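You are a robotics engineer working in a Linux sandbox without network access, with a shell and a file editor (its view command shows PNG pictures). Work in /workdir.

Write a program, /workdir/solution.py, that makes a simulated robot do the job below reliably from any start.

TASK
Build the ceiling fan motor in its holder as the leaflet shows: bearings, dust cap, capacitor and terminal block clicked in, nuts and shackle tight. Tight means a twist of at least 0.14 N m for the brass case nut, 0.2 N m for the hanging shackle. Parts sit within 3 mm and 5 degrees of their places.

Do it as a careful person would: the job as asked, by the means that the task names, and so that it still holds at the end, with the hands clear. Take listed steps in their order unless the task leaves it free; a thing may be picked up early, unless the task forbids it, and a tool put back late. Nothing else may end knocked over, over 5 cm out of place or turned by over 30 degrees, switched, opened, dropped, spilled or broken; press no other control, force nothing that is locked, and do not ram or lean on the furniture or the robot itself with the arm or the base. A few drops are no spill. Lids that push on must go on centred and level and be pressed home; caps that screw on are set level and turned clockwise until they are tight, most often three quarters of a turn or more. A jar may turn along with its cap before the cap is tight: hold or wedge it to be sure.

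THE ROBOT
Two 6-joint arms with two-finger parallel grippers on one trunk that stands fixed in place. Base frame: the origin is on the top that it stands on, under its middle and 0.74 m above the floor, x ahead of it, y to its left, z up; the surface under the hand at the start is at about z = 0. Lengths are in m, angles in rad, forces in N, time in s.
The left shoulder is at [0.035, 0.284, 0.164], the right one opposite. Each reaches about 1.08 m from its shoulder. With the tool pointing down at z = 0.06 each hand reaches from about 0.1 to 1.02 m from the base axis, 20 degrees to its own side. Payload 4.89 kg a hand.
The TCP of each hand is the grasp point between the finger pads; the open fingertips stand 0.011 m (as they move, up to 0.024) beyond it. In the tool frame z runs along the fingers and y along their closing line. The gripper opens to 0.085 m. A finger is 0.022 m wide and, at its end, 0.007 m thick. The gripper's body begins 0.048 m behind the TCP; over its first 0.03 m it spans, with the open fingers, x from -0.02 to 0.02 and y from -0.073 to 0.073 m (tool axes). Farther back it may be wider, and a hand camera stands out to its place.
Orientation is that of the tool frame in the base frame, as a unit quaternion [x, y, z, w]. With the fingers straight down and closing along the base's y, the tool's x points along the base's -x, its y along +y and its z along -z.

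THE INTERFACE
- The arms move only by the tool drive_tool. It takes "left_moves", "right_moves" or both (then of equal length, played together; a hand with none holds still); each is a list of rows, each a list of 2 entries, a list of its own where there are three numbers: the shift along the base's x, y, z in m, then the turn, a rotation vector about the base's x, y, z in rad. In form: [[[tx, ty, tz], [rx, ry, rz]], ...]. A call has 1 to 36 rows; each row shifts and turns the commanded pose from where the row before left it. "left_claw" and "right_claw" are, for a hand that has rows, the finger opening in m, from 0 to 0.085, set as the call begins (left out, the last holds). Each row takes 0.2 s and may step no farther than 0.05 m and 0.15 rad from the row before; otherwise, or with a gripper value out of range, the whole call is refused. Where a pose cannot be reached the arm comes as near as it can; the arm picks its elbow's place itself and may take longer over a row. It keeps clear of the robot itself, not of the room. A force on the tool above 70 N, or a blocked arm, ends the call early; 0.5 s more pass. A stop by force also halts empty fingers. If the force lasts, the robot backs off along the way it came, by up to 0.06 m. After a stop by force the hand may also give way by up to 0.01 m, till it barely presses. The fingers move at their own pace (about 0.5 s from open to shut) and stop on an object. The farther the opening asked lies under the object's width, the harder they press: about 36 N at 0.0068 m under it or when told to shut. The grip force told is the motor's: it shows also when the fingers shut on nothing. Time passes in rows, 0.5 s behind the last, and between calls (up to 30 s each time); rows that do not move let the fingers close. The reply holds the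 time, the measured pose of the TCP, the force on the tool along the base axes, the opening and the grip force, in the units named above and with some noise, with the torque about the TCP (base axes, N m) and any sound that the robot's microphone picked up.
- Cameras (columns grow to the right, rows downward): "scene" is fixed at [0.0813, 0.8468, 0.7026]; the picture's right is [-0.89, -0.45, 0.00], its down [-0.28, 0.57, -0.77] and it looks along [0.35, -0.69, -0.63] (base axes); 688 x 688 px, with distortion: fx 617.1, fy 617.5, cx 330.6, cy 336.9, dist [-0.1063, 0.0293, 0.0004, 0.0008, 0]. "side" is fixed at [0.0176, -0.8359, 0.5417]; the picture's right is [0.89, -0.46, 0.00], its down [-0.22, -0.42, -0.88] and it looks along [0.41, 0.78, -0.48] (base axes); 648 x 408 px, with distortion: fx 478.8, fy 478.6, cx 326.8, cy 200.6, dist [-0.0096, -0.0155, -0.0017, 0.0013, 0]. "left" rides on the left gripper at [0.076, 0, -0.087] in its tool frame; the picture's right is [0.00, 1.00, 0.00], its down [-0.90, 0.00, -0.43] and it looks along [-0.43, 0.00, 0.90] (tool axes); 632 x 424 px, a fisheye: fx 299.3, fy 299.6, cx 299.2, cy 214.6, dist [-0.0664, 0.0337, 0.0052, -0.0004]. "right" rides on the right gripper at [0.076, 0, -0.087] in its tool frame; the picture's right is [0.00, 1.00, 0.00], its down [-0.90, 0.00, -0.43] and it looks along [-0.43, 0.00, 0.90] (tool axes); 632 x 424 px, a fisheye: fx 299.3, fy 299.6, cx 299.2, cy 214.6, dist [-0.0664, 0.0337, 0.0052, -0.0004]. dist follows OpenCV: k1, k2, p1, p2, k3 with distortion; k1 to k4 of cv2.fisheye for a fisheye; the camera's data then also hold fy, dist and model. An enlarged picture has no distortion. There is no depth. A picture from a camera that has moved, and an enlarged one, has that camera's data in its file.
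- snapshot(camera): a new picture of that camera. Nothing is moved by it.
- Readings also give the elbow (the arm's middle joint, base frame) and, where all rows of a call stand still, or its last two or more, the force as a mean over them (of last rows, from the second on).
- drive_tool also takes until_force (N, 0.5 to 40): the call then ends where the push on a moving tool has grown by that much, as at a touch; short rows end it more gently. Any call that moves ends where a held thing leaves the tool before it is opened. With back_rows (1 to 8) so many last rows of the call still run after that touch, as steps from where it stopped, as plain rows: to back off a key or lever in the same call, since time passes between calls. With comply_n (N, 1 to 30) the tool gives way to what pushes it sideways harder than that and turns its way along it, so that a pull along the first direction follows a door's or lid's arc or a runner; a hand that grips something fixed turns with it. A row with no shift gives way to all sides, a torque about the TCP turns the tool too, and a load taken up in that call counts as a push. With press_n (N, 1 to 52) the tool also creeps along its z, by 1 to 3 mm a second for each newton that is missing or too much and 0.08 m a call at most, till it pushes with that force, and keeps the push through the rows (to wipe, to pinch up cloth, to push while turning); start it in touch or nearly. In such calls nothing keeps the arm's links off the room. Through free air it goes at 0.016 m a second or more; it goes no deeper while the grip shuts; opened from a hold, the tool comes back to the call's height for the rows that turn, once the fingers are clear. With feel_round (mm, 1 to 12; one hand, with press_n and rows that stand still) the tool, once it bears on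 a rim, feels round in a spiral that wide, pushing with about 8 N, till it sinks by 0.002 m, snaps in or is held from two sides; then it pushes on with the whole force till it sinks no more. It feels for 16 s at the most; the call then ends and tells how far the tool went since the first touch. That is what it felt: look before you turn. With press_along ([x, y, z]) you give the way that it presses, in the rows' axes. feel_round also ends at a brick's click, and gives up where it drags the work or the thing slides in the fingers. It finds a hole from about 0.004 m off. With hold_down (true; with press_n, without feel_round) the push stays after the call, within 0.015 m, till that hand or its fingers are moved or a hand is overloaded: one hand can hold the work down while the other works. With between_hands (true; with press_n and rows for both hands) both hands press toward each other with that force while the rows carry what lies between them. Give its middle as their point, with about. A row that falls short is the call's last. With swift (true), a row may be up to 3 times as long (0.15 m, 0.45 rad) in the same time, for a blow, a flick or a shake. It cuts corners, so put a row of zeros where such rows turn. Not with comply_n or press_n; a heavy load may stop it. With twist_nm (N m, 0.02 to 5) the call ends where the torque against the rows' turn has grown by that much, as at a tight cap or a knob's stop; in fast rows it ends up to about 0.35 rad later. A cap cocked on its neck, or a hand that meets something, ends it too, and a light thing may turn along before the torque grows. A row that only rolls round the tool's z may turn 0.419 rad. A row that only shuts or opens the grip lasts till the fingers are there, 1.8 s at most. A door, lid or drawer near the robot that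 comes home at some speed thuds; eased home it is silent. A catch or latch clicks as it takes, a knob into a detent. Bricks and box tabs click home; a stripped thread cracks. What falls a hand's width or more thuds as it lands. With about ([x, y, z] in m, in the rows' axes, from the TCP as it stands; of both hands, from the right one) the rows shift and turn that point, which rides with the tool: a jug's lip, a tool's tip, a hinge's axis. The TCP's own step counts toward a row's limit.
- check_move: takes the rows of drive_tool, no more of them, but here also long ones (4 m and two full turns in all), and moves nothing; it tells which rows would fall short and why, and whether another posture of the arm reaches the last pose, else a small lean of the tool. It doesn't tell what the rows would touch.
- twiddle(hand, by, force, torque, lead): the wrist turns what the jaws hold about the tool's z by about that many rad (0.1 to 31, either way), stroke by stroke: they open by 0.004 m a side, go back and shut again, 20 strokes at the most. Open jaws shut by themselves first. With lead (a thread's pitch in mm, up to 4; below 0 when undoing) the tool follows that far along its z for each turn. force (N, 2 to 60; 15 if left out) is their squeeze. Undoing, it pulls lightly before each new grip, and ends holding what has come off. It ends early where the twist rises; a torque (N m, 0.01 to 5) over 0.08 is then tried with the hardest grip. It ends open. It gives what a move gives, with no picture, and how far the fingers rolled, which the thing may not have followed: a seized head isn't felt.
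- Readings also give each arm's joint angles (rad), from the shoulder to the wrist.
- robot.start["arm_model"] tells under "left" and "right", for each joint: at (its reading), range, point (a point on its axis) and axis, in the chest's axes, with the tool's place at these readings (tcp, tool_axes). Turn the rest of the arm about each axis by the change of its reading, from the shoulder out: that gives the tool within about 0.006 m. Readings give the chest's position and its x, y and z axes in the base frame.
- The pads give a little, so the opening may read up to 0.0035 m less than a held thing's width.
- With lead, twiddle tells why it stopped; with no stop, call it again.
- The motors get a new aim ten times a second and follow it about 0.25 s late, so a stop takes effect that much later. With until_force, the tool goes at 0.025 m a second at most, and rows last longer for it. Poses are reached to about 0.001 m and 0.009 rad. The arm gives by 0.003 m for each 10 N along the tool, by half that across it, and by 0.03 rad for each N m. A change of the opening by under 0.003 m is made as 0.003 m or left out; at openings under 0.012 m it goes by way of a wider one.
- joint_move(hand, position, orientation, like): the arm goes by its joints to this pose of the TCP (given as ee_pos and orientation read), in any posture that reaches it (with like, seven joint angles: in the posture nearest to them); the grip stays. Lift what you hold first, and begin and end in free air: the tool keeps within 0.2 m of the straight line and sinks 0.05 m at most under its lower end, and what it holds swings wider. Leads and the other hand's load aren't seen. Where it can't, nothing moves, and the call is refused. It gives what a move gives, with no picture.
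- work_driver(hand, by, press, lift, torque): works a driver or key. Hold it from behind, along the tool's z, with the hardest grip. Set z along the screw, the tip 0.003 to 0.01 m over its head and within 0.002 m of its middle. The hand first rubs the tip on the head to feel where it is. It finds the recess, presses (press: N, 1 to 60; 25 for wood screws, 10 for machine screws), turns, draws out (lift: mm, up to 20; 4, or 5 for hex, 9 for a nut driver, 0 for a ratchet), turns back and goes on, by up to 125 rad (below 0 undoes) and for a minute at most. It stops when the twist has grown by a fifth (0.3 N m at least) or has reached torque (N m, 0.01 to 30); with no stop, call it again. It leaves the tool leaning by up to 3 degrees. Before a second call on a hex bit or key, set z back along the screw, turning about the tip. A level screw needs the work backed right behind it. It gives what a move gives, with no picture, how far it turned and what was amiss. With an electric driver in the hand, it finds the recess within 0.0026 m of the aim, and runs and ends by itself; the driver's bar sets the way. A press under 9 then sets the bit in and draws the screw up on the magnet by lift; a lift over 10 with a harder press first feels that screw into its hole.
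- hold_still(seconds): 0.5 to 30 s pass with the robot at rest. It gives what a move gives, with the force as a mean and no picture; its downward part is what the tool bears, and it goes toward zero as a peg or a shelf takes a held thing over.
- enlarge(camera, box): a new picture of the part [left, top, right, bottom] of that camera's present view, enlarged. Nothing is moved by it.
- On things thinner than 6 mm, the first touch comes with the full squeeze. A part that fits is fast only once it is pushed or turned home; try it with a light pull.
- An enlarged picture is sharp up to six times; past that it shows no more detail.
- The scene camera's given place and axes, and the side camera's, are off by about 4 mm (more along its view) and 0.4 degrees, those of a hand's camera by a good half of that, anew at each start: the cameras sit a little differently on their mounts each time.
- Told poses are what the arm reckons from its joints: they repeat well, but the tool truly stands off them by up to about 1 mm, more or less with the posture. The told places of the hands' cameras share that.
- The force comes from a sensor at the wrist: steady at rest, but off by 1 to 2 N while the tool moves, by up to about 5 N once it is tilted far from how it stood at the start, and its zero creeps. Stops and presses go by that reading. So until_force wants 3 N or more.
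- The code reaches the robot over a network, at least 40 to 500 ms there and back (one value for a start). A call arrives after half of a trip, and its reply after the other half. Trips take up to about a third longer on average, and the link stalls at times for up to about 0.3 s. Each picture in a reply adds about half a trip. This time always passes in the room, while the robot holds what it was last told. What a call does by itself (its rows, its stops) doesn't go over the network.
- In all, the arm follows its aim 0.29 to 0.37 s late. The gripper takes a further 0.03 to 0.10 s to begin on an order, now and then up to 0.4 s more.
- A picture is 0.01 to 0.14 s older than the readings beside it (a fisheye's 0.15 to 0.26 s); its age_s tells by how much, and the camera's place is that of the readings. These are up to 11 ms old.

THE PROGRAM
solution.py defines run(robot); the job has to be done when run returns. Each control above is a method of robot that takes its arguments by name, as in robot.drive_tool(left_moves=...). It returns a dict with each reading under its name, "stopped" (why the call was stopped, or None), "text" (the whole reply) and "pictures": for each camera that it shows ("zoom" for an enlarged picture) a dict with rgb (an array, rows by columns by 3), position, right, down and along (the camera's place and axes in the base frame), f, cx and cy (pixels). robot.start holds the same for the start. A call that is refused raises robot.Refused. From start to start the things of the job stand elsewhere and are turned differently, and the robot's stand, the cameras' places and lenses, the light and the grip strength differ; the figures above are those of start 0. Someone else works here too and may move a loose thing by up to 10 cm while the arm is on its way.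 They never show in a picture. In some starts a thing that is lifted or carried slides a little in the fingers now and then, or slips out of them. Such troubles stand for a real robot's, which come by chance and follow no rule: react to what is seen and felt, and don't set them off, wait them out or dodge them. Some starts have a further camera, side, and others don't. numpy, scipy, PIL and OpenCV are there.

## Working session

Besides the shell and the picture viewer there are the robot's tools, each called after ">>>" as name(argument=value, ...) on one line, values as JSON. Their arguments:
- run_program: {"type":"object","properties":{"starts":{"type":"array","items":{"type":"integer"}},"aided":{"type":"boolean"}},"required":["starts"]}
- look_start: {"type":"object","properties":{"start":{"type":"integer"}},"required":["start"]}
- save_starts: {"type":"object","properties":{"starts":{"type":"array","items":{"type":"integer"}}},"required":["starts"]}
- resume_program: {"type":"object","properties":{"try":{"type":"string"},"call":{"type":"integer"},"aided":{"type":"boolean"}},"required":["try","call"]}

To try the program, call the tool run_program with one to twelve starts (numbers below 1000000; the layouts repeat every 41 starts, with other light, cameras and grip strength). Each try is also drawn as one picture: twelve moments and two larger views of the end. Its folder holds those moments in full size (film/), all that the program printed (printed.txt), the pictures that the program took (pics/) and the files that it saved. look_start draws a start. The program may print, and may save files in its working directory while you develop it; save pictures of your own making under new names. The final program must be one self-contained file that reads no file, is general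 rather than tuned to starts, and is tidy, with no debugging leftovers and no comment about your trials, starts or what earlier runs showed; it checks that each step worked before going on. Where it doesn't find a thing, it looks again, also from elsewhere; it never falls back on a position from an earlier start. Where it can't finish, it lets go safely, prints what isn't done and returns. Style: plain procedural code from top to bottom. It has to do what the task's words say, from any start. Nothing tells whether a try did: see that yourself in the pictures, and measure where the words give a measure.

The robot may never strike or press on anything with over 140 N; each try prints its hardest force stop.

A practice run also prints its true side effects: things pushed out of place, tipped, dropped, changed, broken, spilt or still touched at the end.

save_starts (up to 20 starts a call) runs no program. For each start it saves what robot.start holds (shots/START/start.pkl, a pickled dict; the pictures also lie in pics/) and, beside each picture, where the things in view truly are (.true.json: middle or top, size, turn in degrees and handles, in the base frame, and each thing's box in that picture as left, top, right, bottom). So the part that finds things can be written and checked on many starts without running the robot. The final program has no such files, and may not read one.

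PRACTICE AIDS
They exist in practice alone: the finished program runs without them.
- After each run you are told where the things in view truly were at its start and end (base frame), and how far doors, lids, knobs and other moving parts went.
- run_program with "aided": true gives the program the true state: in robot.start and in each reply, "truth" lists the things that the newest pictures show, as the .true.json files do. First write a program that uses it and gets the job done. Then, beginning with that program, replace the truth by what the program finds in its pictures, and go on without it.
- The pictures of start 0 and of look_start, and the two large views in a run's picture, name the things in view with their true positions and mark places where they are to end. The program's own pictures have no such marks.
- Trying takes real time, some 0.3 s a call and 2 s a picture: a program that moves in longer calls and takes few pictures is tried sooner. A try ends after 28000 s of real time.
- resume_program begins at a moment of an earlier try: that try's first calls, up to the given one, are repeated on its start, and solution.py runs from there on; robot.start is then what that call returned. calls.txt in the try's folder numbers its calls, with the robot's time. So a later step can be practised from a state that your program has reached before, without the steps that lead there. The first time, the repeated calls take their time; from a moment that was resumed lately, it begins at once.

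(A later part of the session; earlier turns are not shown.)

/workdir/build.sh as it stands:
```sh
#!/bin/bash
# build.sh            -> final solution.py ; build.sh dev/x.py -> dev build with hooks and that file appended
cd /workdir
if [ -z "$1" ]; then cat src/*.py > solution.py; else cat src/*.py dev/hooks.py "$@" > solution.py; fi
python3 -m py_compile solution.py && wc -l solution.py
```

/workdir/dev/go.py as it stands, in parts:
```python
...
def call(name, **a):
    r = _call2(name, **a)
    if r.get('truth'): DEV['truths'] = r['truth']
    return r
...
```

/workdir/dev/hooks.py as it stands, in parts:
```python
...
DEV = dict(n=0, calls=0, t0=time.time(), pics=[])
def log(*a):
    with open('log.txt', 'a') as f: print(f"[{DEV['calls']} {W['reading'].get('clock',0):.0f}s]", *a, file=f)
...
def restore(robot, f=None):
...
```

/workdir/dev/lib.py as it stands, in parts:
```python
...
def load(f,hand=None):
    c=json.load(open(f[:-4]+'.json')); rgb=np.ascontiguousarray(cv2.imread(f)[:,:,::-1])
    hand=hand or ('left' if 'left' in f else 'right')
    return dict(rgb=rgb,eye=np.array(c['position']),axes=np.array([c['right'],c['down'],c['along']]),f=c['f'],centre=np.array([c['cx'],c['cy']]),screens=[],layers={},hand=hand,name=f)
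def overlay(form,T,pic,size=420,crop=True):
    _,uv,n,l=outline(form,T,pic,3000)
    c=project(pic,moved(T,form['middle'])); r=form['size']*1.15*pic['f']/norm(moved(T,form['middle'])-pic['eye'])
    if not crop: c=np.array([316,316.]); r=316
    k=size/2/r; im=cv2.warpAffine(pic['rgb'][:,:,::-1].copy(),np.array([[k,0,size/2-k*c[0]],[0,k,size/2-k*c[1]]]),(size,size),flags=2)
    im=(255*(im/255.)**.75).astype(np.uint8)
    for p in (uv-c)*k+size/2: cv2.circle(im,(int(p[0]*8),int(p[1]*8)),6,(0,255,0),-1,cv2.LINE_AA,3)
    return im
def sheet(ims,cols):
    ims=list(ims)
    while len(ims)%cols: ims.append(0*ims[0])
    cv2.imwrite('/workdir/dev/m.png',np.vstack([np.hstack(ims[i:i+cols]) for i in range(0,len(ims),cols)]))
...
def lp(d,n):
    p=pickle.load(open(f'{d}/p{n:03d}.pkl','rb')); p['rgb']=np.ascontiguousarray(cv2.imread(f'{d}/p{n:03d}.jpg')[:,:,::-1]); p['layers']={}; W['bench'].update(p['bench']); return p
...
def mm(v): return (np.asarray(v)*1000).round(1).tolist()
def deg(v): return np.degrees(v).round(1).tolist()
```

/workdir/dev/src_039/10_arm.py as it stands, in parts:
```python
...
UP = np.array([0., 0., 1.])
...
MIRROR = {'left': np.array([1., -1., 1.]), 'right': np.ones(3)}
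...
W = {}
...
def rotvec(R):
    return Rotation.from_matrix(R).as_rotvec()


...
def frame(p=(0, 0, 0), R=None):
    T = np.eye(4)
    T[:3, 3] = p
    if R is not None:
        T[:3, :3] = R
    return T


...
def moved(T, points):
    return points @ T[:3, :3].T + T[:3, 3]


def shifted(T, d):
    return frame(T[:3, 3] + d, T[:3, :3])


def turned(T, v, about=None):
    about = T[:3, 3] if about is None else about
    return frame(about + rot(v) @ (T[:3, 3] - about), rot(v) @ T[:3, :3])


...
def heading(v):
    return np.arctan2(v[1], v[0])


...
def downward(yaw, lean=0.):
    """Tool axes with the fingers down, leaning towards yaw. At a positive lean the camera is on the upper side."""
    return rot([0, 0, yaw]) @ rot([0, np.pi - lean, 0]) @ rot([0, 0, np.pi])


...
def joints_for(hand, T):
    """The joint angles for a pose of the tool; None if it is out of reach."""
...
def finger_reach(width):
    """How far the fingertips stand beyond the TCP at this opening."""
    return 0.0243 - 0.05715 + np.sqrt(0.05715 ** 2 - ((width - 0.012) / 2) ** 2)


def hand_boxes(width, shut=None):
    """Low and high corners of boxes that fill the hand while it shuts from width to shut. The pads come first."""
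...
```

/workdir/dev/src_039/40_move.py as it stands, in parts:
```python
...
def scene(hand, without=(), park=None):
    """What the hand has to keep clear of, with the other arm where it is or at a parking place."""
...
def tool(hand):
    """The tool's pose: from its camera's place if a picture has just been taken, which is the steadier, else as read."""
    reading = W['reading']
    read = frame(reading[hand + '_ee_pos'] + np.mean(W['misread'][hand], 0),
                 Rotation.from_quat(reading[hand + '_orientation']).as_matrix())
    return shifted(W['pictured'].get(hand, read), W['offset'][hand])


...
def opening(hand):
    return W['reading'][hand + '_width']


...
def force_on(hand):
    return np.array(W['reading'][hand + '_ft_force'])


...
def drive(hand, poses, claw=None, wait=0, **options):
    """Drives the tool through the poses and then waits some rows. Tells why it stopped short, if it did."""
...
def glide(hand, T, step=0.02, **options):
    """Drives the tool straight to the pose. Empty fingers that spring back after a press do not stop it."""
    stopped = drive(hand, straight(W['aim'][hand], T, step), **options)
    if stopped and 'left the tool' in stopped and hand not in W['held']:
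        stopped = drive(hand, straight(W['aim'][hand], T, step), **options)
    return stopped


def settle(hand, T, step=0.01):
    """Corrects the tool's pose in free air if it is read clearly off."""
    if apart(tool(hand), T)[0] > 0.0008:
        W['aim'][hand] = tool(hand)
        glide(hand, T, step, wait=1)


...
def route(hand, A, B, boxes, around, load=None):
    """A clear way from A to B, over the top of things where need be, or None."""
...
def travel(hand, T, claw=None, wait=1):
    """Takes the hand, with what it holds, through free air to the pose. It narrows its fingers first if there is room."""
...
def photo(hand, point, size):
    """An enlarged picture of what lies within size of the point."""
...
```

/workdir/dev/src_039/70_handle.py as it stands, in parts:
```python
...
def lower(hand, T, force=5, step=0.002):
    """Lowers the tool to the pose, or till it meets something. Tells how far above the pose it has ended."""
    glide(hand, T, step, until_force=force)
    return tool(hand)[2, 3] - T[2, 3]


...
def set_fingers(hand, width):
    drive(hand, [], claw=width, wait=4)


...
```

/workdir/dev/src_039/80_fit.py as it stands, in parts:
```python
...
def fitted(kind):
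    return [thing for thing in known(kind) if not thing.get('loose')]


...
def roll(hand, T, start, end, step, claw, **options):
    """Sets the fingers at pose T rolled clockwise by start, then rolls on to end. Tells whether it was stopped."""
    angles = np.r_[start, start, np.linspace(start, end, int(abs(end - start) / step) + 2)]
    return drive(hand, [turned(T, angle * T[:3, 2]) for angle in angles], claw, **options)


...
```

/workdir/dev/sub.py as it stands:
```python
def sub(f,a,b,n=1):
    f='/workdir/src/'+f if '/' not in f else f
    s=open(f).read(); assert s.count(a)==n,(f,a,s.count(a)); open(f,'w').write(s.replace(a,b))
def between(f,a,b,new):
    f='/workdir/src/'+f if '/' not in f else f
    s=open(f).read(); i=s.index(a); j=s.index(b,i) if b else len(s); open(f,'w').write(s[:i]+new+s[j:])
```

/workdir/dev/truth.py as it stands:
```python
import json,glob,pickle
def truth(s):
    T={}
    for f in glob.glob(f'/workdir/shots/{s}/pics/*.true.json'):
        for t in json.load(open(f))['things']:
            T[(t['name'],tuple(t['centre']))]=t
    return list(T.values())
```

```bash
cd /workdir; cat dev/t30.py dev/lib.py | head -120
```

```text
exec(open('/workdir/dev/lib.py').read())
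import resource
s=int(sys.argv[1]); d=f'/workdir/runs/039_start{s}'; st=state(d,'survey'); n=st['n']
pics=[lp(d,i) for i in range(n-7,n+1)]
W['bench']=st['W']['bench']
ims=[]
for t in truth(s):
    if 'bearing' in t['name']:
        c=np.array(t['centre']); kind=NAMES[t['name']]
        for p in pics:
            if in_view(p,c):
                T=frame(c*(1,1,0)); ims.append(label(overlay(SH[kind],T,p,200),f"{p['name']} {match(SH[kind],T,[p],.6*MM):.2f}"))
                uv=project(p,moved(T,np.array([level(a)*.012+(0,0,.0105) for a in np.arange(8)*.785]))).astype(int).clip(0,631)
                print(kind,p['name'],p['hand'],np.round(np.median(tones(p['rgb'])[uv[:,1],uv[:,0]],0)-W['bench'][p['hand']],2),np.round(W['bench'][p['hand']],2),'mask',open_view(p,W['things'],True)[uv[:,1]//4,uv[:,0]//4].mean())
sheet(ims,6)
import os; os.environ["OPENBLAS_NUM_THREADS"]="1"; import cv2; cv2.setNumThreads(1)
import glob, json, time, os, sys, pickle
for f in sorted(glob.glob('/workdir/src/*.py')): exec(compile(open(f).read(), f, 'exec'))
W['shapes']=SH=build_shapes(); W['bench']={}
def load(f,hand=None):
    c=json.load(open(f[:-4]+'.json')); rgb=np.ascontiguousarray(cv2.imread(f)[:,:,::-1])
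    hand=hand or ('left' if 'left' in f else 'right')
    return dict(rgb=rgb,eye=np.array(c['position']),axes=np.array([c['right'],c['down'],c['along']]),f=c['f'],centre=np.array([c['cx'],c['cy']]),screens=[],layers={},hand=hand,name=f)
def overlay(form,T,pic,size=420,crop=True):
    _,uv,n,l=outline(form,T,pic,3000)
    c=project(pic,moved(T,form['middle'])); r=form['size']*1.15*pic['f']/norm(moved(T,form['middle'])-pic['eye'])
    if not crop: c=np.array([316,316.]); r=316
    k=size/2/r; im=cv2.warpAffine(pic['rgb'][:,:,::-1].copy(),np.array([[k,0,size/2-k*c[0]],[0,k,size/2-k*c[1]]]),(size,size),flags=2)
    im=(255*(im/255.)**.75).astype(np.uint8)
    for p in (uv-c)*k+size/2: cv2.circle(im,(int(p[0]*8),int(p[1]*8)),6,(0,255,0),-1,cv2.LINE_AA,3)
    return im
def sheet(ims,cols):
    ims=list(ims)
    while len(ims)%cols: ims.append(0*ims[0])
    cv2.imwrite('/workdir/dev/m.png',np.vstack([np.hstack(ims[i:i+cols]) for i in range(0,len(ims),cols)]))
def label(im,t): cv2.putText(im,t,(2,12),0,.42,(0,255,255),1); return im
sys.path.insert(0,'/workdir/dev')
from truth import truth
NAMES={'bright rotor ring':'rotor ring','rewound stator':'stator','brass spacer':'spacer','small copper-brown cover':'cover','case washer':'washer','blue carrier plate':'carrier plate','black rubber sleeve':'sleeve','copper-brown canopy':'canopy','red-sealed bearing':'red bearing','brass case nut':'nut','blue-sealed bearing':'blue bearing','steel dust cap':'dust cap'}
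def survey_dir(s): return '/workdir/runs/007_start0' if s==0 else f'/workdir/runs/008_start{s}'
def lp(d,n):
    p=pickle.load(open(f'{d}/p{n:03d}.pkl','rb')); p['rgb']=np.ascontiguousarray(cv2.imread(f'{d}/p{n:03d}.jpg')[:,:,::-1]); p['layers']={}; W['bench'].update(p['bench']); return p
def state(d,name=''):
    s=pickle.load(open(sorted(glob.glob(f'{d}/state_*{name}*.pkl'))[-1],'rb')); W.update(s['W']); return s
def mm(v): return (np.asarray(v)*1000).round(1).tolist()
def deg(v): return np.degrees(v).round(1).tolist()
```

>>> resume_program(try="039_start15", call=890)

```text
start 15: the program ran to its end; ended at 2366 s after 23 calls; force stops 0; side effects: cf canopy is still touched; cf shackle is still touched; picture: runs/040_start15/film.png
truly, at the start (base frame, m): bright rotor ring middle [0.391, 0.263, 0.01], turned 93.0 degrees; rewound stator middle [0.461, -0.311, 0.082], turned -86.0 degrees; brass spacer middle [0.414, -0.561, 0.007], turned -86.0 degrees; small copper-brown cover middle [0.431, 0.071, 0.019], turned -88.0 degrees; case washer middle [0.438, -0.409, 0.021], turned -90.0 degrees; case washer middle [0.438, -0.455, 0.021], turned -90.0 degrees; case washer middle [0.438, -0.501, 0.021], turned -90.0 degrees; blue carrier plate middle [0.243, 0.142, 0.014], turned -40.0 degrees; black rubber sleeve middle [0.562, -0.42, 0.014], turned -84.0 degrees; copper-brown canopy middle [0.214, 0.021, 0.034], turned 0.0 degrees; red-sealed bearing middle [0.2, -0.154, 0.005], turned -56.0 degrees; brass case nut middle [0.207, -0.157, 0.02], turned -170.0 degrees; brass case nut middle [0.507, -0.201, 0.01], turned -87.0 degrees; brass case nut middle [0.218, -0.207, 0.01], turned 82.0 degrees; blue-sealed bearing middle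 [0.133, -0.301, 0.006], turned 175.0 degrees; steel dust cap middle [0.26, -0.399, 0.006], turned 8.0 degrees
truly, at the end (base frame, m): bright rotor ring middle [0.366, -0.12, 0.044], turned 98.0 degrees; rewound stator middle [0.366, -0.119, 0.099], turned -52.0 degrees; brass spacer middle [0.366, -0.119, 0.067], turned 9.0 degrees; small copper-brown cover middle [0.366, -0.12, 0.063], turned 149.0 degrees; case washer middle [0.439, -0.121, 0.05], turned -145.0 degrees; case washer middle [0.328, -0.182, 0.05], turned 49.0 degrees; case washer middle [0.331, -0.056, 0.05], turned 128.0 degrees; blue carrier plate middle [0.366, -0.12, 0.108], turned -124.0 degrees; black rubber sleeve middle [0.367, -0.119, 0.135], turned 132.0 degrees; copper-brown canopy middle [0.366, -0.121, 0.129], turned 35.0 degrees; brass case nut middle [0.439, -0.121, 0.065], turned 33.0 degrees; brass case nut middle [0.33, -0.056, 0.065], turned -175.0 degrees; brass case nut middle [0.328, -0.183, 0.065], turned -47.0 degrees; steel dust cap middle [0.366, -0.12, 0.082], turned -37.0 degrees; white can capacitor middle [0.352, -0.14, 0.119], turned -156.0 degrees; terminal block middle [0.38, -0.1, 0.105], turned 56.0 degrees
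```

```bash
cd /workdir; cat runs/040_start15/log.txt | cut -c1-900 | sed 's/, /,/g'
```

```text
[890 2321s] things [('case',[366.2,-120.2,0.0],0.3),('holder',[365.5,-120.1,-0.0],0.0),('cover',[366.3,-120.0,44.0],-119.8),('canopy',[366.6,-119.4,94.8],30.1),('stator',[366.2,-119.9,22.0],30.2),('rotor ring',[366.4,-119.9,34.0],14.8),('carrier plate',[365.0,-120.1,94.0],-120.9),('dust cap',[366.2,-120.1,77.0],-44.8),('blue bearing',[366.3,-120.0,74.0],-44.7),('red bearing',[366.4,-119.8,21.0],45.3),('tray',[435.8,-455.8,-0.3],0.3),('washer',[439.1,-119.5,48.5],-89.7),('washer',[329.1,-56.8,48.4],-134.3),('washer',[330.3,-183.4,48.6],135.2),('capacitor',[351.9,-140.6,97.6],28.8),('sleeve',[366.6,-119.4,121.8],-134.6),('terminal block',[378.3,-98.7,97.0],59.1),('spacer',[366.2,-119.7,59.8],105.3),('shackle',[604.6,-424.9,0.0],90.6),('nut',[329.2,-183.6,50.6],-140.2),('nut',[439.8,-118.8,
[891 2322s] start R [368.1,-118.1,221.3] [-0.9,-0.1,-2.9] [0.02,-0.02,0.0] 24.0 L [481.0,498.0,366.1] [0.9,-0.6,0.9] [0.1,0.14,-0.01]
[894 2340s] canopy touch -2.3
[895 2342s]    drive_tool {'press_n': 35,'press_along': [0,0,-1],'hold_down': True} -> [] [373.6,-71.4,165.0] F [-5.0,5.3,34.3] M [-0.53,-0.14,0.57] w 0.0124
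[896 2344s] pressed R [368.2,-117.6,221.3] [0.3,2.2,-0.6] [-0.04,-0.05,0.0] 24.0 L [374.3,-71.6,165.2] [-5.0,5.3,33.9] [-0.56,-0.13,0.59]
[897 2345s] rolled 0.2 R [368.4,-117.6,221.2] [0.5,-1.4,-0.2] [0.31,0.1,0.01] 24.0 L [374.3,-71.3,165.1] [-5.6,5.9,34.6] [-0.57,-0.12,0.58]
[898 2347s] rolled 0.4 R [368.5,-117.9,221.2] [0.6,-2.2,-3.6] [0.51,-0.05,0.02] 24.0 L [374.3,-71.3,165.1] [-5.2,5.7,34.8] [-0.54,-0.12,0.59]
[899 2348s]    drive_tool {} -> ['heard: pop'] [367.8,-117.4,221.4] F [0.5,1.9,-4.4] M [0.6,0.02,0.0] w 0.024
[899 2348s] rolled 0.6 R [368.3,-117.7,221.2] [0.5,1.9,-4.4] [0.6,0.02,0.0] 24.0 L [374.3,-70.8,165.2] [-5.7,7.3,34.0] [-0.56,-0.12,0.56]
[900 2350s] rolled 0.8 R [368.4,-117.9,221.2] [0.8,0.6,-4.3] [0.84,-0.12,-0.01] 24.5 L [374.4,-70.7,165.1] [-5.7,7.3,34.1] [-0.51,-0.14,0.62]
[901 2351s] rolled 1.0 R [368.5,-118.0,221.0] [-0.6,-2.9,-4.2] [0.8,-0.33,0.03] 24.5 L [374.6,-70.6,165.1] [-4.9,7.9,33.8] [-0.53,-0.13,0.62]
[902 2353s] rolled 1.2 R [368.5,-118.3,220.9] [-1.0,-3.3,-4.3] [0.84,-0.47,0.02] 24.8 L [374.7,-70.6,165.1] [-4.6,7.6,33.7] [-0.54,-0.13,0.64]
[903 2354s] rolled 1.4 R [368.2,-118.6,220.8] [-1.6,-2.9,-4.2] [0.73,-0.52,0.01] 24.8 L [374.8,-70.6,165.1] [-4.2,7.5,33.6] [-0.56,-0.11,0.66]
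[904 2356s] rolled 1.6 R [368.0,-119.0,220.7] [-1.6,-3.2,-4.2] [0.65,-0.67,0.02] 24.8 L [374.7,-70.6,165.1] [-2.9,6.7,34.2] [-0.55,-0.14,0.71]
[905 2358s] rolled 1.8 R [367.8,-119.0,220.5] [-2.5,-3.0,-4.7] [0.51,-0.75,0.02] 24.8 L [374.7,-70.6,165.1] [-2.9,6.4,34.1] [-0.59,-0.15,0.76]
[906 2359s] rolled 2.0 R [367.7,-118.8,220.4] [-3.1,-4.6,-4.6] [0.4,-0.68,0.01] 24.8 L [374.8,-70.5,165.1] [-2.4,7.0,34.1] [-0.58,-0.13,0.72]
[907 2361s] rolled 2.2 R [367.8,-118.9,220.4] [-3.0,-4.8,-4.1] [0.18,-0.53,0.02] 24.8 L [374.7,-70.6,165.1] [-2.9,6.6,34.1] [-0.61,-0.15,0.74]
[908 2362s] rolled 2.4 R [368.0,-118.8,220.3] [-4.8,-3.9,-4.4] [0.17,-0.56,0.01] 24.5 L [374.9,-70.6,165.2] [-2.2,6.2,34.1] [-0.59,-0.13,0.77]
[909 2364s] rolled 2.6 R [367.9,-118.9,220.3] [-4.5,-3.5,-6.3] [0.1,-0.47,0.01] 24.5 L [374.8,-70.7,165.2] [-2.3,5.4,34.1] [-0.61,-0.14,0.77]
[910 2365s] rolled 2.8 R [367.5,-118.8,220.2] [-4.3,-2.5,-5.6] [0.01,-0.13,0.02] 24.0 L [374.7,-70.8,165.2] [-2.8,5.6,34.1] [-0.61,-0.14,0.73]
```

```bash
cd /workdir; ls runs/040_start15/pics; python3 - <<'EOF'
exec(open('/workdir/dev/lib.py').read())
d='runs/039_start15'
s=pickle.load(open(d+'/state_0890_shackle_in.pkl','rb')); W.update(s['W'])
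t=W['held']['right']; print('aim',mm(W['aim']['right'][:3,3]),deg(W['aim']['right'][:3,2])); print('grip',mm(t['grip'][:3,3]),np.round(t['grip'][:3,:3],3)); print('home',mm(t['home'][:3,3]),deg(t['home'][:3,2]), 'G', np.round(t['plan']['G'],4))
ims=[]
for n in (205,206,209,210):
    p=lp(d,n); ims.append(cv2.resize(p['rgb'][:,:,::-1],(420,420)))
p=lp(d,210); ims.append(overlay(SH['shackle'],p['tool']@t['grip'],p,420))
for n in (211,): ims.append(cv2.resize(lp(d,n)['rgb'][:,:,::-1],(420,420)))
sheet(ims,3)
EOF
```

```text
974_scene.json
974_scene.png
975_left.json
975_left.png
976_right.json
976_right.png
aim [368.2, -118.3, 221.2] [-3.9, -2.6, -57.1]
grip [-1.8, 0.2, 52.3] [[ 0.006  0.996  0.085]
 [ 1.    -0.005 -0.006]
 [-0.006  0.085 -0.996]]
home [366.1, -119.8, 162.8] [-0.1, 0.2, 57.3] G [[-0.     1.     0.    -0.   ]
 [ 1.     0.     0.    -0.   ]
 [ 0.     0.    -1.     0.052]
 [ 0.     0.     0.     1.   ]]
```

View /workdir/dev/m.png

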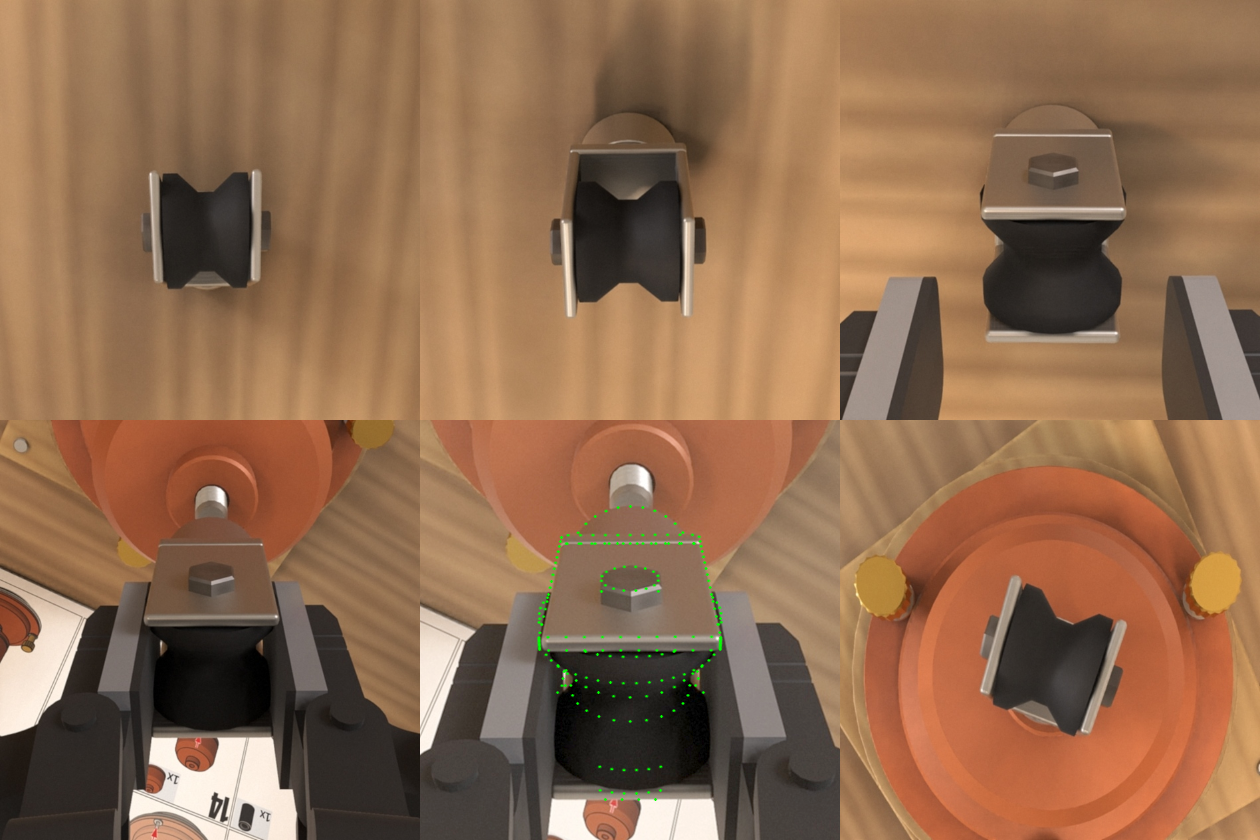

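```bash
cd /workdir; cat > dev/e30.py <<'EOF'
def both(tag):
    r = W['reading']
    log(tag, 'R', mm(tool('right')[:3, 3]), r['right_ft_force'], r['right_torque'], mm(opening('right')), 'L', mm(tool('left')[:3, 3]), r['left_ft_force'], r['left_torque'])
def regrip():
    thing = W['held'].pop('right')
    set_fingers('right', 0.034); both('open')
    T = frame(np.r_[0.3666, -0.1195, 0.2205], downward(heading(tool('right')[:3, 0])))
    if T[:3, 0] @ tool('right')[:3, 0] < 0: T = turned(T, np.pi * UP)
    glide('right', T, 0.002, wait=2); settle('right', T)
    photo('right', (0.3666, -0.1195, 0.2), 0.04)
    set_fingers('right', 0.); both('regripped')
    return T
def strokes(T, n, angle=0):
    for i in range(n):
        for a in (0.25, 0.5, 0.75, 1):
            s = roll('right', T, angle + (2.7 - angle) * (a - .25), angle + (2.7 - angle) * a, 0.3, 0., wait=2, twist_nm=0.2); both(f'stroke {i} {a} {s}')
        drive('right', [], claw=0.045, wait=3)
        roll('right', T, 2.7, 2.7 - np.pi, 0.4, 0.045); angle = 2.7 - np.pi
        photo('right', (0.3666, -0.1195, 0.2), 0.04)
    return angle
def run(robot):
    try:
        restore(robot)
        T = regrip()
        a = strokes(T, 9)
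        set_fingers('right', 0.); both('gripped')
        P = W['aim']['right']
        for d in np.arange(1, 12) * 0.0007:
            drive('right', [shifted(P, (0, d, 0))], wait=3); both(f'push {d * 1000:.1f}')
            if 'pop' in DEV['last']['text'] or abs(force_on('right')[1]) > 25: break
        drive('right', [P], wait=3); both('back')
    except Exception:
        log('FATAL', traceback.format_exc())
EOF
./build.sh dev/e30.py
```

```text
2358 solution.py
```

>>> resume_program(try="039_start15", call=890)

```text
start 15: the program ran to its end; ended at 2329 s after 6 calls; force stops 0; side effects: cf shackle is still touched; picture: runs/041_start15/film.png
truly, at the start (base frame, m): bright rotor ring middle [0.391, 0.263, 0.01], turned 93.0 degrees; rewound stator middle [0.461, -0.311, 0.082], turned -86.0 degrees; brass spacer middle [0.414, -0.561, 0.007], turned -86.0 degrees; small copper-brown cover middle [0.431, 0.071, 0.019], turned -88.0 degrees; case washer middle [0.438, -0.409, 0.021], turned -90.0 degrees; case washer middle [0.438, -0.455, 0.021], turned -90.0 degrees; case washer middle [0.438, -0.501, 0.021], turned -90.0 degrees; blue carrier plate middle [0.243, 0.142, 0.014], turned -40.0 degrees; black rubber sleeve middle [0.562, -0.42, 0.014], turned -84.0 degrees; copper-brown canopy middle [0.214, 0.021, 0.034], turned 0.0 degrees; red-sealed bearing middle [0.2, -0.154, 0.005], turned -56.0 degrees; brass case nut middle [0.207, -0.157, 0.02], turned -170.0 degrees; brass case nut middle [0.507, -0.201, 0.01], turned -87.0 degrees; brass case nut middle [0.218, -0.207, 0.01], turned 82.0 degrees; blue-sealed bearing middle [0.133, -0.301, 0.006], turned 175.0 degrees; steel dust cap middle [0.26, -0.399,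 0.006], turned 8.0 degrees
truly, at the end (base frame, m): small copper-brown cover middle [0.366, -0.12, 0.063], turned 149.0 degrees; case washer middle [0.439, -0.121, 0.05], turned -145.0 degrees; case washer middle [0.328, -0.182, 0.05], turned 49.0 degrees; case washer middle [0.331, -0.056, 0.05], turned 128.0 degrees; copper-brown canopy middle [0.366, -0.12, 0.129], turned 35.0 degrees; brass case nut middle [0.439, -0.121, 0.065], turned 33.0 degrees; brass case nut middle [0.33, -0.056, 0.065], turned -175.0 degrees; brass case nut middle [0.328, -0.182, 0.065], turned -47.0 degrees; steel dust cap middle [0.366, -0.12, 0.082], turned -38.0 degrees; hanging shackle middle [0.365, -0.12, 0.195], turned -67.0 degrees; small motor housing middle [0.366, -0.12, 0.038], turned -91.0 degrees; motor leaflet middle [0.629, -0.12, 0.133], turned -90.0 degrees; stator rest middle [0.461, -0.311, 0.008], turned -86.0 degrees; front guard middle [0.45, 0.515, 0.026], turned -90.0 degrees; green speed button middle [0.3, 0.503, 0.02], turned -90.0 degrees; yellow speed button middle [0.3, 0.543, 0.02], turned -90.0 degrees
```

```bash
cd /workdir; cat runs/041_start15/log.txt | cut -c1-400 | sed 's/, /,/g'
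```

```text
[891 2323s] open R [368.1,-118.1,221.3] [-1.1,-0.2,0.1] [0.01,-0.13,0.01] 34.3 L [481.0,498.0,366.1] [1.0,-1.1,1.0] [0.18,0.16,-0.01]
[894 2327s] regripped R [366.7,-119.2,220.7] [-0.5,-0.7,0.4] [0.08,-0.07,-0.01] 24.0 L [481.0,498.0,366.1] [0.8,-0.9,0.9] [0.15,0.12,-0.01]
[895 2328s]    drive_tool {'twist_nm': 0.2,'right_claw': 0.0} -> ['stopped in row 5 (right hand): the torque grew by the amount asked; the commanded pose is now the measured one'] [366.2,-119.4,220.8] F [-0.7,0.0,0.4] M [-0.04,-0.09,-0.03] w 0.024
[895 2328s] stroke 0 0.25 stopped in row 5 (right hand): the torque grew by the amount asked; the commanded pose is now the measured one R [366.7,-119.7,220.6] [-0.7,0.0,0.4] [-0.04,-0.09,-0.03] 24.0 L [481.0,498.0,366.1] [0.7,-0.7,0.8] [0.12,0.12,-0.01]
[896 2328s] FATAL Traceback (most recent call last):
  File "solution.py",line 847,in call
    reply = getattr(W['robot'],name)(**arguments)
           ~~~~~~~~~~~~^^
Refused: row 1 steps farther than a row can; nothing moved

During handling of the above exception,another exception occurred:

Traceback (most recent call last):
  File "solution.py",line 2350,in run
    a = strokes(T,9)
  File "solution.py",line 2341,in strokes
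    s = roll('right',T,angle + (2.7 - angle) * (a - .25),angle + (2.7 - angle) * a,0.3,0.,wait=2,twist_nm=0.2); both(f'stroke {i} {a} {s}')
  File "solution.py",line 1978,in roll
    return drive(hand,[turned(T,angle * T[:3,2]) for angle in angles],claw,**options)
  File "solution.py",line 902,in drive
    stopped = call('drive_tool',**{hand + '_moves': rows[first:first + 36]},**options)['stopped']
              ~~~~^^^^^^^^^^^^^^^^^^^^^^^^^^^^^^^^^^^^^^^^^^^^^^^^^^^^^^^^^^^^^^^^^^^^^^
  File "solution.py",line 2300,in call
    r = _call(name,**a)
  File "solution.py",line 849,in call
    raise Trouble(f'{name} was refused: {refusal}')
<run_path>.Trouble: drive_tool was refused: row 1 steps farther than a row can; nothing moved
```

```bash
cd /workdir; python3 - <<'EOF'
exec(open('dev/sub.py').read())
between('dev/e30.py','def strokes','def run','''def rolled_by(T):
    return rotvec(tool('right')[:3, :3] @ T[:3, :3].T) @ T[:3, 2]
def strokes(T, n):
    for i in range(n):
        for _ in range(6):
            a = rolled_by(T)
            if a > 2.6: break
            s = roll('right', T, a, min(2.7, a + 0.8), 0.3, 0., wait=2, twist_nm=0.25); both(f'stroke {i} {rolled_by(T):.2f} {bool(s)}')
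        drive('right', [], claw=0.045, wait=3)
        a = rolled_by(T)
        roll('right', T, a, a - np.pi, 0.4, 0.045)
        photo('right', (0.3666, -0.1195, 0.2), 0.04)
''')
EOF
grep -n "def between" -A6 dev/sub.py; sed -n 12,28p dev/e30.py; ./build.sh dev/e30.py
```

```text
4:def between(f,a,b,new):
5-    f='/workdir/src/'+f if '/' not in f else f
6-    s=open(f).read(); i=s.index(a); j=s.index(b,i) if b else len(s); open(f,'w').write(s[:i]+new+s[j:])
    return T
def rolled_by(T):
    return rotvec(tool('right')[:3, :3] @ T[:3, :3].T) @ T[:3, 2]
def strokes(T, n):
    for i in range(n):
        for _ in range(6):
            a = rolled_by(T)
            if a > 2.6: break
            s = roll('right', T, a, min(2.7, a + 0.8), 0.3, 0., wait=2, twist_nm=0.25); both(f'stroke {i} {rolled_by(T):.2f} {bool(s)}')
        drive('right', [], claw=0.045, wait=3)
        a = rolled_by(T)
        roll('right', T, a, a - np.pi, 0.4, 0.045)
        photo('right', (0.3666, -0.1195, 0.2), 0.04)
def run(robot):
    try:
        restore(robot)
        T = regrip()
2362 solution.py
```

>>> resume_program(try="039_start15", call=890)

```text
start 15: the program ran to its end; ended at 2472 s after 77 calls; force stops 0; side effects: cf shackle is still touched; picture: runs/042_start15/film.png
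truly, at the start (base frame, m): bright rotor ring middle [0.391, 0.263, 0.01], turned 93.0 degrees; rewound stator middle [0.461, -0.311, 0.082], turned -86.0 degrees; brass spacer middle [0.414, -0.561, 0.007], turned -86.0 degrees; small copper-brown cover middle [0.431, 0.071, 0.019], turned -88.0 degrees; case washer middle [0.438, -0.409, 0.021], turned -90.0 degrees; case washer middle [0.438, -0.455, 0.021], turned -90.0 degrees; case washer middle [0.438, -0.501, 0.021], turned -90.0 degrees; blue carrier plate middle [0.243, 0.142, 0.014], turned -40.0 degrees; black rubber sleeve middle [0.562, -0.42, 0.014], turned -84.0 degrees; copper-brown canopy middle [0.214, 0.021, 0.034], turned 0.0 degrees; red-sealed bearing middle [0.2, -0.154, 0.005], turned -56.0 degrees; brass case nut middle [0.207, -0.157, 0.02], turned -170.0 degrees; brass case nut middle [0.507, -0.201, 0.01], turned -87.0 degrees; brass case nut middle [0.218, -0.207, 0.01], turned 82.0 degrees; blue-sealed bearing middle [0.133, -0.301, 0.006], turned 175.0 degrees; steel dust cap middle [0.26, -0.399, 0.006], turned 8.0 degrees
truly, at the end (base frame, m): small copper-brown cover middle [0.366, -0.119, 0.063], turned 150.0 degrees; case washer middle [0.439, -0.12, 0.05], turned -145.0 degrees; case washer middle [0.329, -0.182, 0.05], turned 50.0 degrees; case washer middle [0.33, -0.055, 0.05], turned 128.0 degrees; copper-brown canopy middle [0.367, -0.12, 0.128], turned -122.0 degrees; brass case nut middle [0.439, -0.12, 0.065], turned 34.0 degrees; brass case nut middle [0.33, -0.056, 0.065], turned -175.0 degrees; brass case nut middle [0.329, -0.182, 0.065], turned -46.0 degrees; steel dust cap middle [0.366, -0.119, 0.082], turned -37.0 degrees; hanging shackle middle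 [0.366, -0.12, 0.189], turned 145.0 degrees; small motor housing middle [0.366, -0.119, 0.038], turned -90.0 degrees; motor leaflet middle [0.629, -0.12, 0.133], turned -90.0 degrees; stator rest middle [0.461, -0.311, 0.008], turned -86.0 degrees; front guard middle [0.45, 0.515, 0.026], turned -90.0 degrees; green speed button middle [0.3, 0.503, 0.02], turned -90.0 degrees; yellow speed button middle [0.3, 0.543, 0.02], turned -90.0 degrees
```

```bash
cd /workdir; cat runs/042_start15/log.txt | sed 's/, /,/g; s/ L \[.*//; s/; the commanded pose is now the measured one//' | cut -c1-200
```

```text
[891 2323s] open R [368.1,-118.1,221.3] [-1.0,0.1,0.2] [-0.04,-0.11,0.0] 34.3
[894 2327s] regripped R [366.7,-119.2,221.2] [-0.7,-0.4,0.3] [0.05,-0.09,-0.01] 24.0
[895 2329s] stroke 0 0.80 False R [366.8,-119.6,221.0] [-0.6,-0.4,-0.3] [-0.03,-0.06,0.01] 24.0
[896 2332s] stroke 0 1.61 False R [366.9,-119.8,220.9] [-1.0,-1.7,-0.1] [0.09,-0.08,-0.03] 24.0
[897 2334s] stroke 0 2.41 False R [366.6,-119.7,220.8] [-3.2,-4.1,0.2] [0.01,-0.22,0.01] 24.0
[898 2336s] stroke 0 2.71 False R [366.2,-119.5,220.6] [-2.2,-4.0,0.2] [0.04,-0.08,0.02] 24.0
[902 2343s] stroke 1 0.36 False R [366.7,-119.3,220.3] [0.0,-2.8,0.2] [-0.29,-0.08,-0.01] 24.0
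[903 2346s] stroke 1 1.17 False R [366.8,-119.5,220.1] [-0.5,-3.5,-0.1] [-0.28,-0.04,0.01] 24.0
[904 2348s] stroke 1 1.97 False R [366.3,-119.8,220.1] [-1.2,-3.9,0.1] [-0.27,-0.1,0.02] 24.0
[905 2350s] stroke 1 2.70 False R [365.8,-119.4,219.9] [-2.1,-4.2,0.3] [0.06,-0.02,0.01] 24.0
[909 2357s] stroke 2 0.36 False R [366.8,-119.5,220.6] [-0.9,-0.6,-0.4] [0.01,-0.12,-0.01] 24.0
[910 2360s] stroke 2 1.17 False R [366.9,-119.8,220.5] [-0.8,-0.7,-0.1] [0.01,-0.08,-0.01] 24.0
[911 2362s] stroke 2 1.97 False R [366.7,-119.8,220.3] [-1.6,-2.6,-0.2] [-0.1,-0.12,0.01] 24.0
[912 2364s] stroke 2 2.71 False R [366.4,-119.8,220.2] [-2.2,-3.4,-0.5] [-0.22,-0.11,0.0] 24.0
[916 2371s] stroke 3 0.37 False R [366.5,-119.7,220.5] [-0.6,-0.2,-0.3] [-0.04,-0.09,-0.02] 24.0
[917 2374s] stroke 3 1.17 False R [366.6,-120.1,220.3] [-1.1,-1.3,-0.3] [0.06,-0.14,-0.02] 24.0
[918 2376s] stroke 3 1.98 False R [366.6,-119.9,220.2] [-1.3,-2.9,-0.1] [-0.07,-0.05,0.0] 24.0
[919 2379s] stroke 3 2.70 False R [366.2,-120.1,220.0] [-0.9,-0.1,-0.2] [-0.02,-0.09,-0.01] 24.0
[923 2387s] stroke 4 0.36 False R [366.8,-119.9,220.7] [-0.8,0.2,-0.4] [-0.12,-0.11,-0.02] 24.0
[924 2389s] stroke 4 1.17 False R [366.8,-120.2,220.5] [-1.0,-0.4,-0.4] [-0.04,-0.12,-0.02] 24.0
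[925 2392s] stroke 4 1.97 False R [366.8,-120.2,220.4] [-1.4,-1.2,0.0] [-0.03,-0.11,-0.02] 24.0
[926 2394s] stroke 4 2.71 False R [366.5,-120.0,220.2] [-2.4,-2.8,-0.1] [-0.03,-0.1,0.0] 24.0
[930 2401s] stroke 5 0.38 False R [366.4,-120.0,220.5] [-0.8,-0.4,-0.3] [0.02,-0.08,-0.01] 24.0
[931 2403s] stroke 5 1.18 False R [366.4,-120.1,220.3] [-1.3,-0.8,-0.2] [0.07,-0.14,0.0] 24.0
[932 2406s] stroke 5 1.98 False R [366.6,-119.9,220.2] [-2.4,-1.3,0.4] [-0.05,0.03,0.01] 24.0
[933 2409s] stroke 5 2.70 False R [366.7,-120.1,220.0] [-2.6,0.0,0.0] [0.05,0.06,-0.01] 24.0
[937 2417s] stroke 6 0.36 False R [366.8,-120.1,220.6] [-1.3,-0.2,-0.4] [-0.04,-0.15,-0.03] 24.0
[938 2419s] stroke 6 1.17 False R [366.9,-119.8,220.5] [-1.5,-2.1,0.5] [-0.09,-0.12,0.0] 24.0
[939 2421s] stroke 6 1.97 False R [366.6,-120.3,220.5] [-1.9,-2.1,-0.3] [-0.15,-0.08,-0.02] 24.0
[940 2424s] stroke 6 2.70 False R [365.7,-119.9,220.3] [-2.2,-0.7,-0.2] [0.11,0.11,-0.01] 24.0
[944 2431s] stroke 7 0.36 False R [366.7,-119.9,220.7] [-0.8,-0.4,-0.4] [0.0,-0.08,-0.03] 24.0
[945 2433s] stroke 7 1.16 False R [366.8,-120.1,220.5] [-1.0,-0.2,-0.2] [-0.07,-0.1,-0.03] 24.0
[946 2435s] stroke 7 1.96 False R [366.7,-120.0,220.3] [-2.1,-3.4,0.1] [0.0,-0.12,0.0] 24.0
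[947 2438s] stroke 7 2.70 False R [366.6,-120.2,220.1] [-1.6,-1.0,-0.5] [-0.01,-0.11,-0.02] 24.0
[951 2445s] stroke 8 0.36 False R [366.7,-119.6,220.9] [-1.1,-1.3,-0.3] [0.04,-0.18,-0.01] 24.0
[952 2447s] stroke 8 1.16 False R [366.7,-120.0,220.9] [-1.2,-1.0,0.2] [0.0,-0.16,-0.01] 24.0
[953 2449s] stroke 8 1.96 False R [366.6,-120.0,220.9] [-1.1,-1.9,-0.1] [-0.03,-0.08,0.0] 24.0
[954 2452s] stroke 8 2.71 False R [366.4,-119.8,220.9] [-2.1,-2.7,0.0] [-0.07,-0.06,0.01] 24.0
[958 2458s] gripped R [366.2,-119.7,220.8] [-1.0,-0.8,0.2] [0.05,-0.1,0.0] 23.6
[959 2459s] push 0.7 R [366.2,-119.8,220.8] [-1.0,-0.6,0.3] [0.03,-0.11,0.0] 23.6
[960 2461s] push 1.4 R [366.5,-118.8,221.0] [-0.9,-2.3,0.0] [-0.03,-0.04,-0.01] 23.6
[961 2462s] push 2.1 R [366.6,-118.6,221.0] [-1.2,-3.7,0.0] [-0.08,-0.03,-0.01] 23.6
[962 2464s] push 2.8 R [366.4,-117.9,221.1] [-1.6,-5.7,0.5] [-0.19,-0.01,0.0] 23.6
[963 2466s] push 3.5 R [366.4,-117.9,221.1] [-1.5,-5.6,0.3] [-0.19,-0.03,0.0] 23.6
[964 2467s] push 4.2 R [366.9,-117.3,221.3] [-2.0,-6.6,2.7] [-0.29,0.07,0.0] 23.6
[965 2469s] push 4.9 R [366.8,-116.8,221.4] [-1.3,-6.9,2.3] [-0.34,0.07,0.0] 23.6
[966 2470s]    drive_tool {} -> ['heard: pop'] [366.2,-115.2,221.6] F [-1.2,-7.5,2.1] M [-0.46,-0.06,0.0] w 0.0236
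[966 2470s] push 5.6 R [366.7,-115.5,221.4] [-1.2,-7.5,2.1] [-0.46,-0.06,0.0] 23.6
[967 2472s] back R [366.8,-119.8,220.9] [-1.2,0.8,2.0] [0.15,-0.07,-0.01] 23.6
```

```bash
cd /workdir
python3 - <<'EOF'
exec(open('dev/sub.py').read())
between('dev/e30.py','def strokes',None,'''def strokes(T, n, claw):
    for i in range(n):
        roll('right', T, rolled_by(T), 2.7, 0.41, claw); both(f'stroke {i}')
        drive('right', [], claw=0.042, wait=2)
        roll('right', T, 2.7, 2.7 - np.pi, 0.41, 0.042)
def creep(tag, n, step=0.1, **options):
    for i in range(n):
        P = W['aim']['right']
        drive('right', [turned(P, step * s * P[:3, 2]) for s in (0.5, 1)], **options); both(f'{tag} {rolled_by(DEV["T"]):.2f}')
def straddle(hand):
    top, around = moved(fitted('canopy')[0]['T'], 0.054 * UP), scene(hand)
    for lean, yaw in product((64, 60), (80, 70, 90, 60, 100, 50, 110, 120)):
        side = -np.radians(yaw) * MIRROR[hand][1]
        R = downward(side, -np.radians(lean))
        T = frame(top - R @ (0.011, 0, finger_reach(0.054)), R)
        away = shifted(T, 0.02 * UP - 0.14 * R[:, 2])
        if joints_for(hand, T) is not None and route(hand, W['aim'][hand], away, hand_boxes(0.085, 0.054), around):
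            travel(hand, away, claw=0.054)
            glide(hand, shifted(T, 0.008 * UP), 0.01, until_force=8, wait=3); both('above')
            log('canopy touch', lean, yaw, mm(lower(hand, shifted(T, -0.006 * UP), 4, 0.001) - 0.006))
            return away
def run(robot):
    try:
        restore(robot)
        DEV['T'] = T = regrip()
        strokes(T, 9, 0.0265)
        photo('right', (0.3666, -0.1195, 0.2), 0.04)
        set_fingers('right', 0.); both('gripped')
        creep('free', 3)
        drive('right', [], wait=8, press_n=40); both('right pressed')
        creep('right40', 5)
        set_fingers('right', 0.032); glide('right', turned(T, rolled_by(T) * T[:3, 2]), 0.003)
        straddle('left')
        drive('left', [], wait=8, press_n=30, press_along=[0, 0, -1], hold_down=True); both('left 30')
        set_fingers('right', 0.); both('gripped')
        creep('left30', 5)
        drive('left', [], wait=8, press_n=50, press_along=[0, 0, -1], hold_down=True); both('left 50')
        creep('left50', 6)
        call('snapshot', camera='scene')
        drive('right', [], wait=8, press_n=35); both('right pressed')
        creep('both', 6)
    except Exception:
        log('FATAL', traceback.format_exc())
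''')
EOF
./build.sh dev/e30.py
```

```text
2382 solution.py
```

>>> resume_program(try="039_start15", call=890)

```text
start 15: the program ran to its end; ended at 2454 s after 69 calls; force stops 0; side effects: cf canopy is still touched; cf shackle is still touched; picture: runs/043_start15/film.png
truly, at the start (base frame, m): bright rotor ring middle [0.391, 0.263, 0.01], turned 93.0 degrees; rewound stator middle [0.461, -0.311, 0.082], turned -86.0 degrees; brass spacer middle [0.414, -0.561, 0.007], turned -86.0 degrees; small copper-brown cover middle [0.431, 0.071, 0.019], turned -88.0 degrees; case washer middle [0.438, -0.409, 0.021], turned -90.0 degrees; case washer middle [0.438, -0.455, 0.021], turned -90.0 degrees; case washer middle [0.438, -0.501, 0.021], turned -90.0 degrees; blue carrier plate middle [0.243, 0.142, 0.014], turned -40.0 degrees; black rubber sleeve middle [0.562, -0.42, 0.014], turned -84.0 degrees; copper-brown canopy middle [0.214, 0.021, 0.034], turned 0.0 degrees; red-sealed bearing middle [0.2, -0.154, 0.005], turned -56.0 degrees; brass case nut middle [0.207, -0.157, 0.02], turned -170.0 degrees; brass case nut middle [0.507, -0.201, 0.01], turned -87.0 degrees; brass case nut middle [0.218, -0.207, 0.01], turned 82.0 degrees; blue-sealed bearing middle [0.133, -0.301, 0.006], turned 175.0 degrees; steel dust cap middle [0.26, -0.399, 0.006], turned 8.0 degrees
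truly, at the end (base frame, m): small copper-brown cover middle [0.366, -0.12, 0.063], turned 149.0 degrees; case washer middle [0.439, -0.121, 0.05], turned -145.0 degrees; case washer middle [0.328, -0.182, 0.05], turned 49.0 degrees; case washer middle [0.331, -0.056, 0.05], turned 128.0 degrees; copper-brown canopy middle [0.366, -0.121, 0.128], turned -160.0 degrees; brass case nut middle [0.439, -0.121, 0.065], turned 33.0 degrees; brass case nut middle [0.33, -0.056, 0.065], turned -175.0 degrees; brass case nut middle [0.328, -0.182, 0.065], turned -47.0 degrees; steel dust cap middle [0.366, -0.12, 0.082], turned -38.0 degrees; hanging shackle middle [0.366, -0.12, 0.189], turned 3.0 degrees; small motor housing middle [0.366, -0.12, 0.038], turned -91.0 degrees; motor leaflet middle [0.629, -0.12, 0.133], turned -90.0 degrees; stator rest middle [0.461, -0.311, 0.008], turned -86.0 degrees; motor parts board middle [0.435, -0.455, 0.012], turned -90.0 degrees
```

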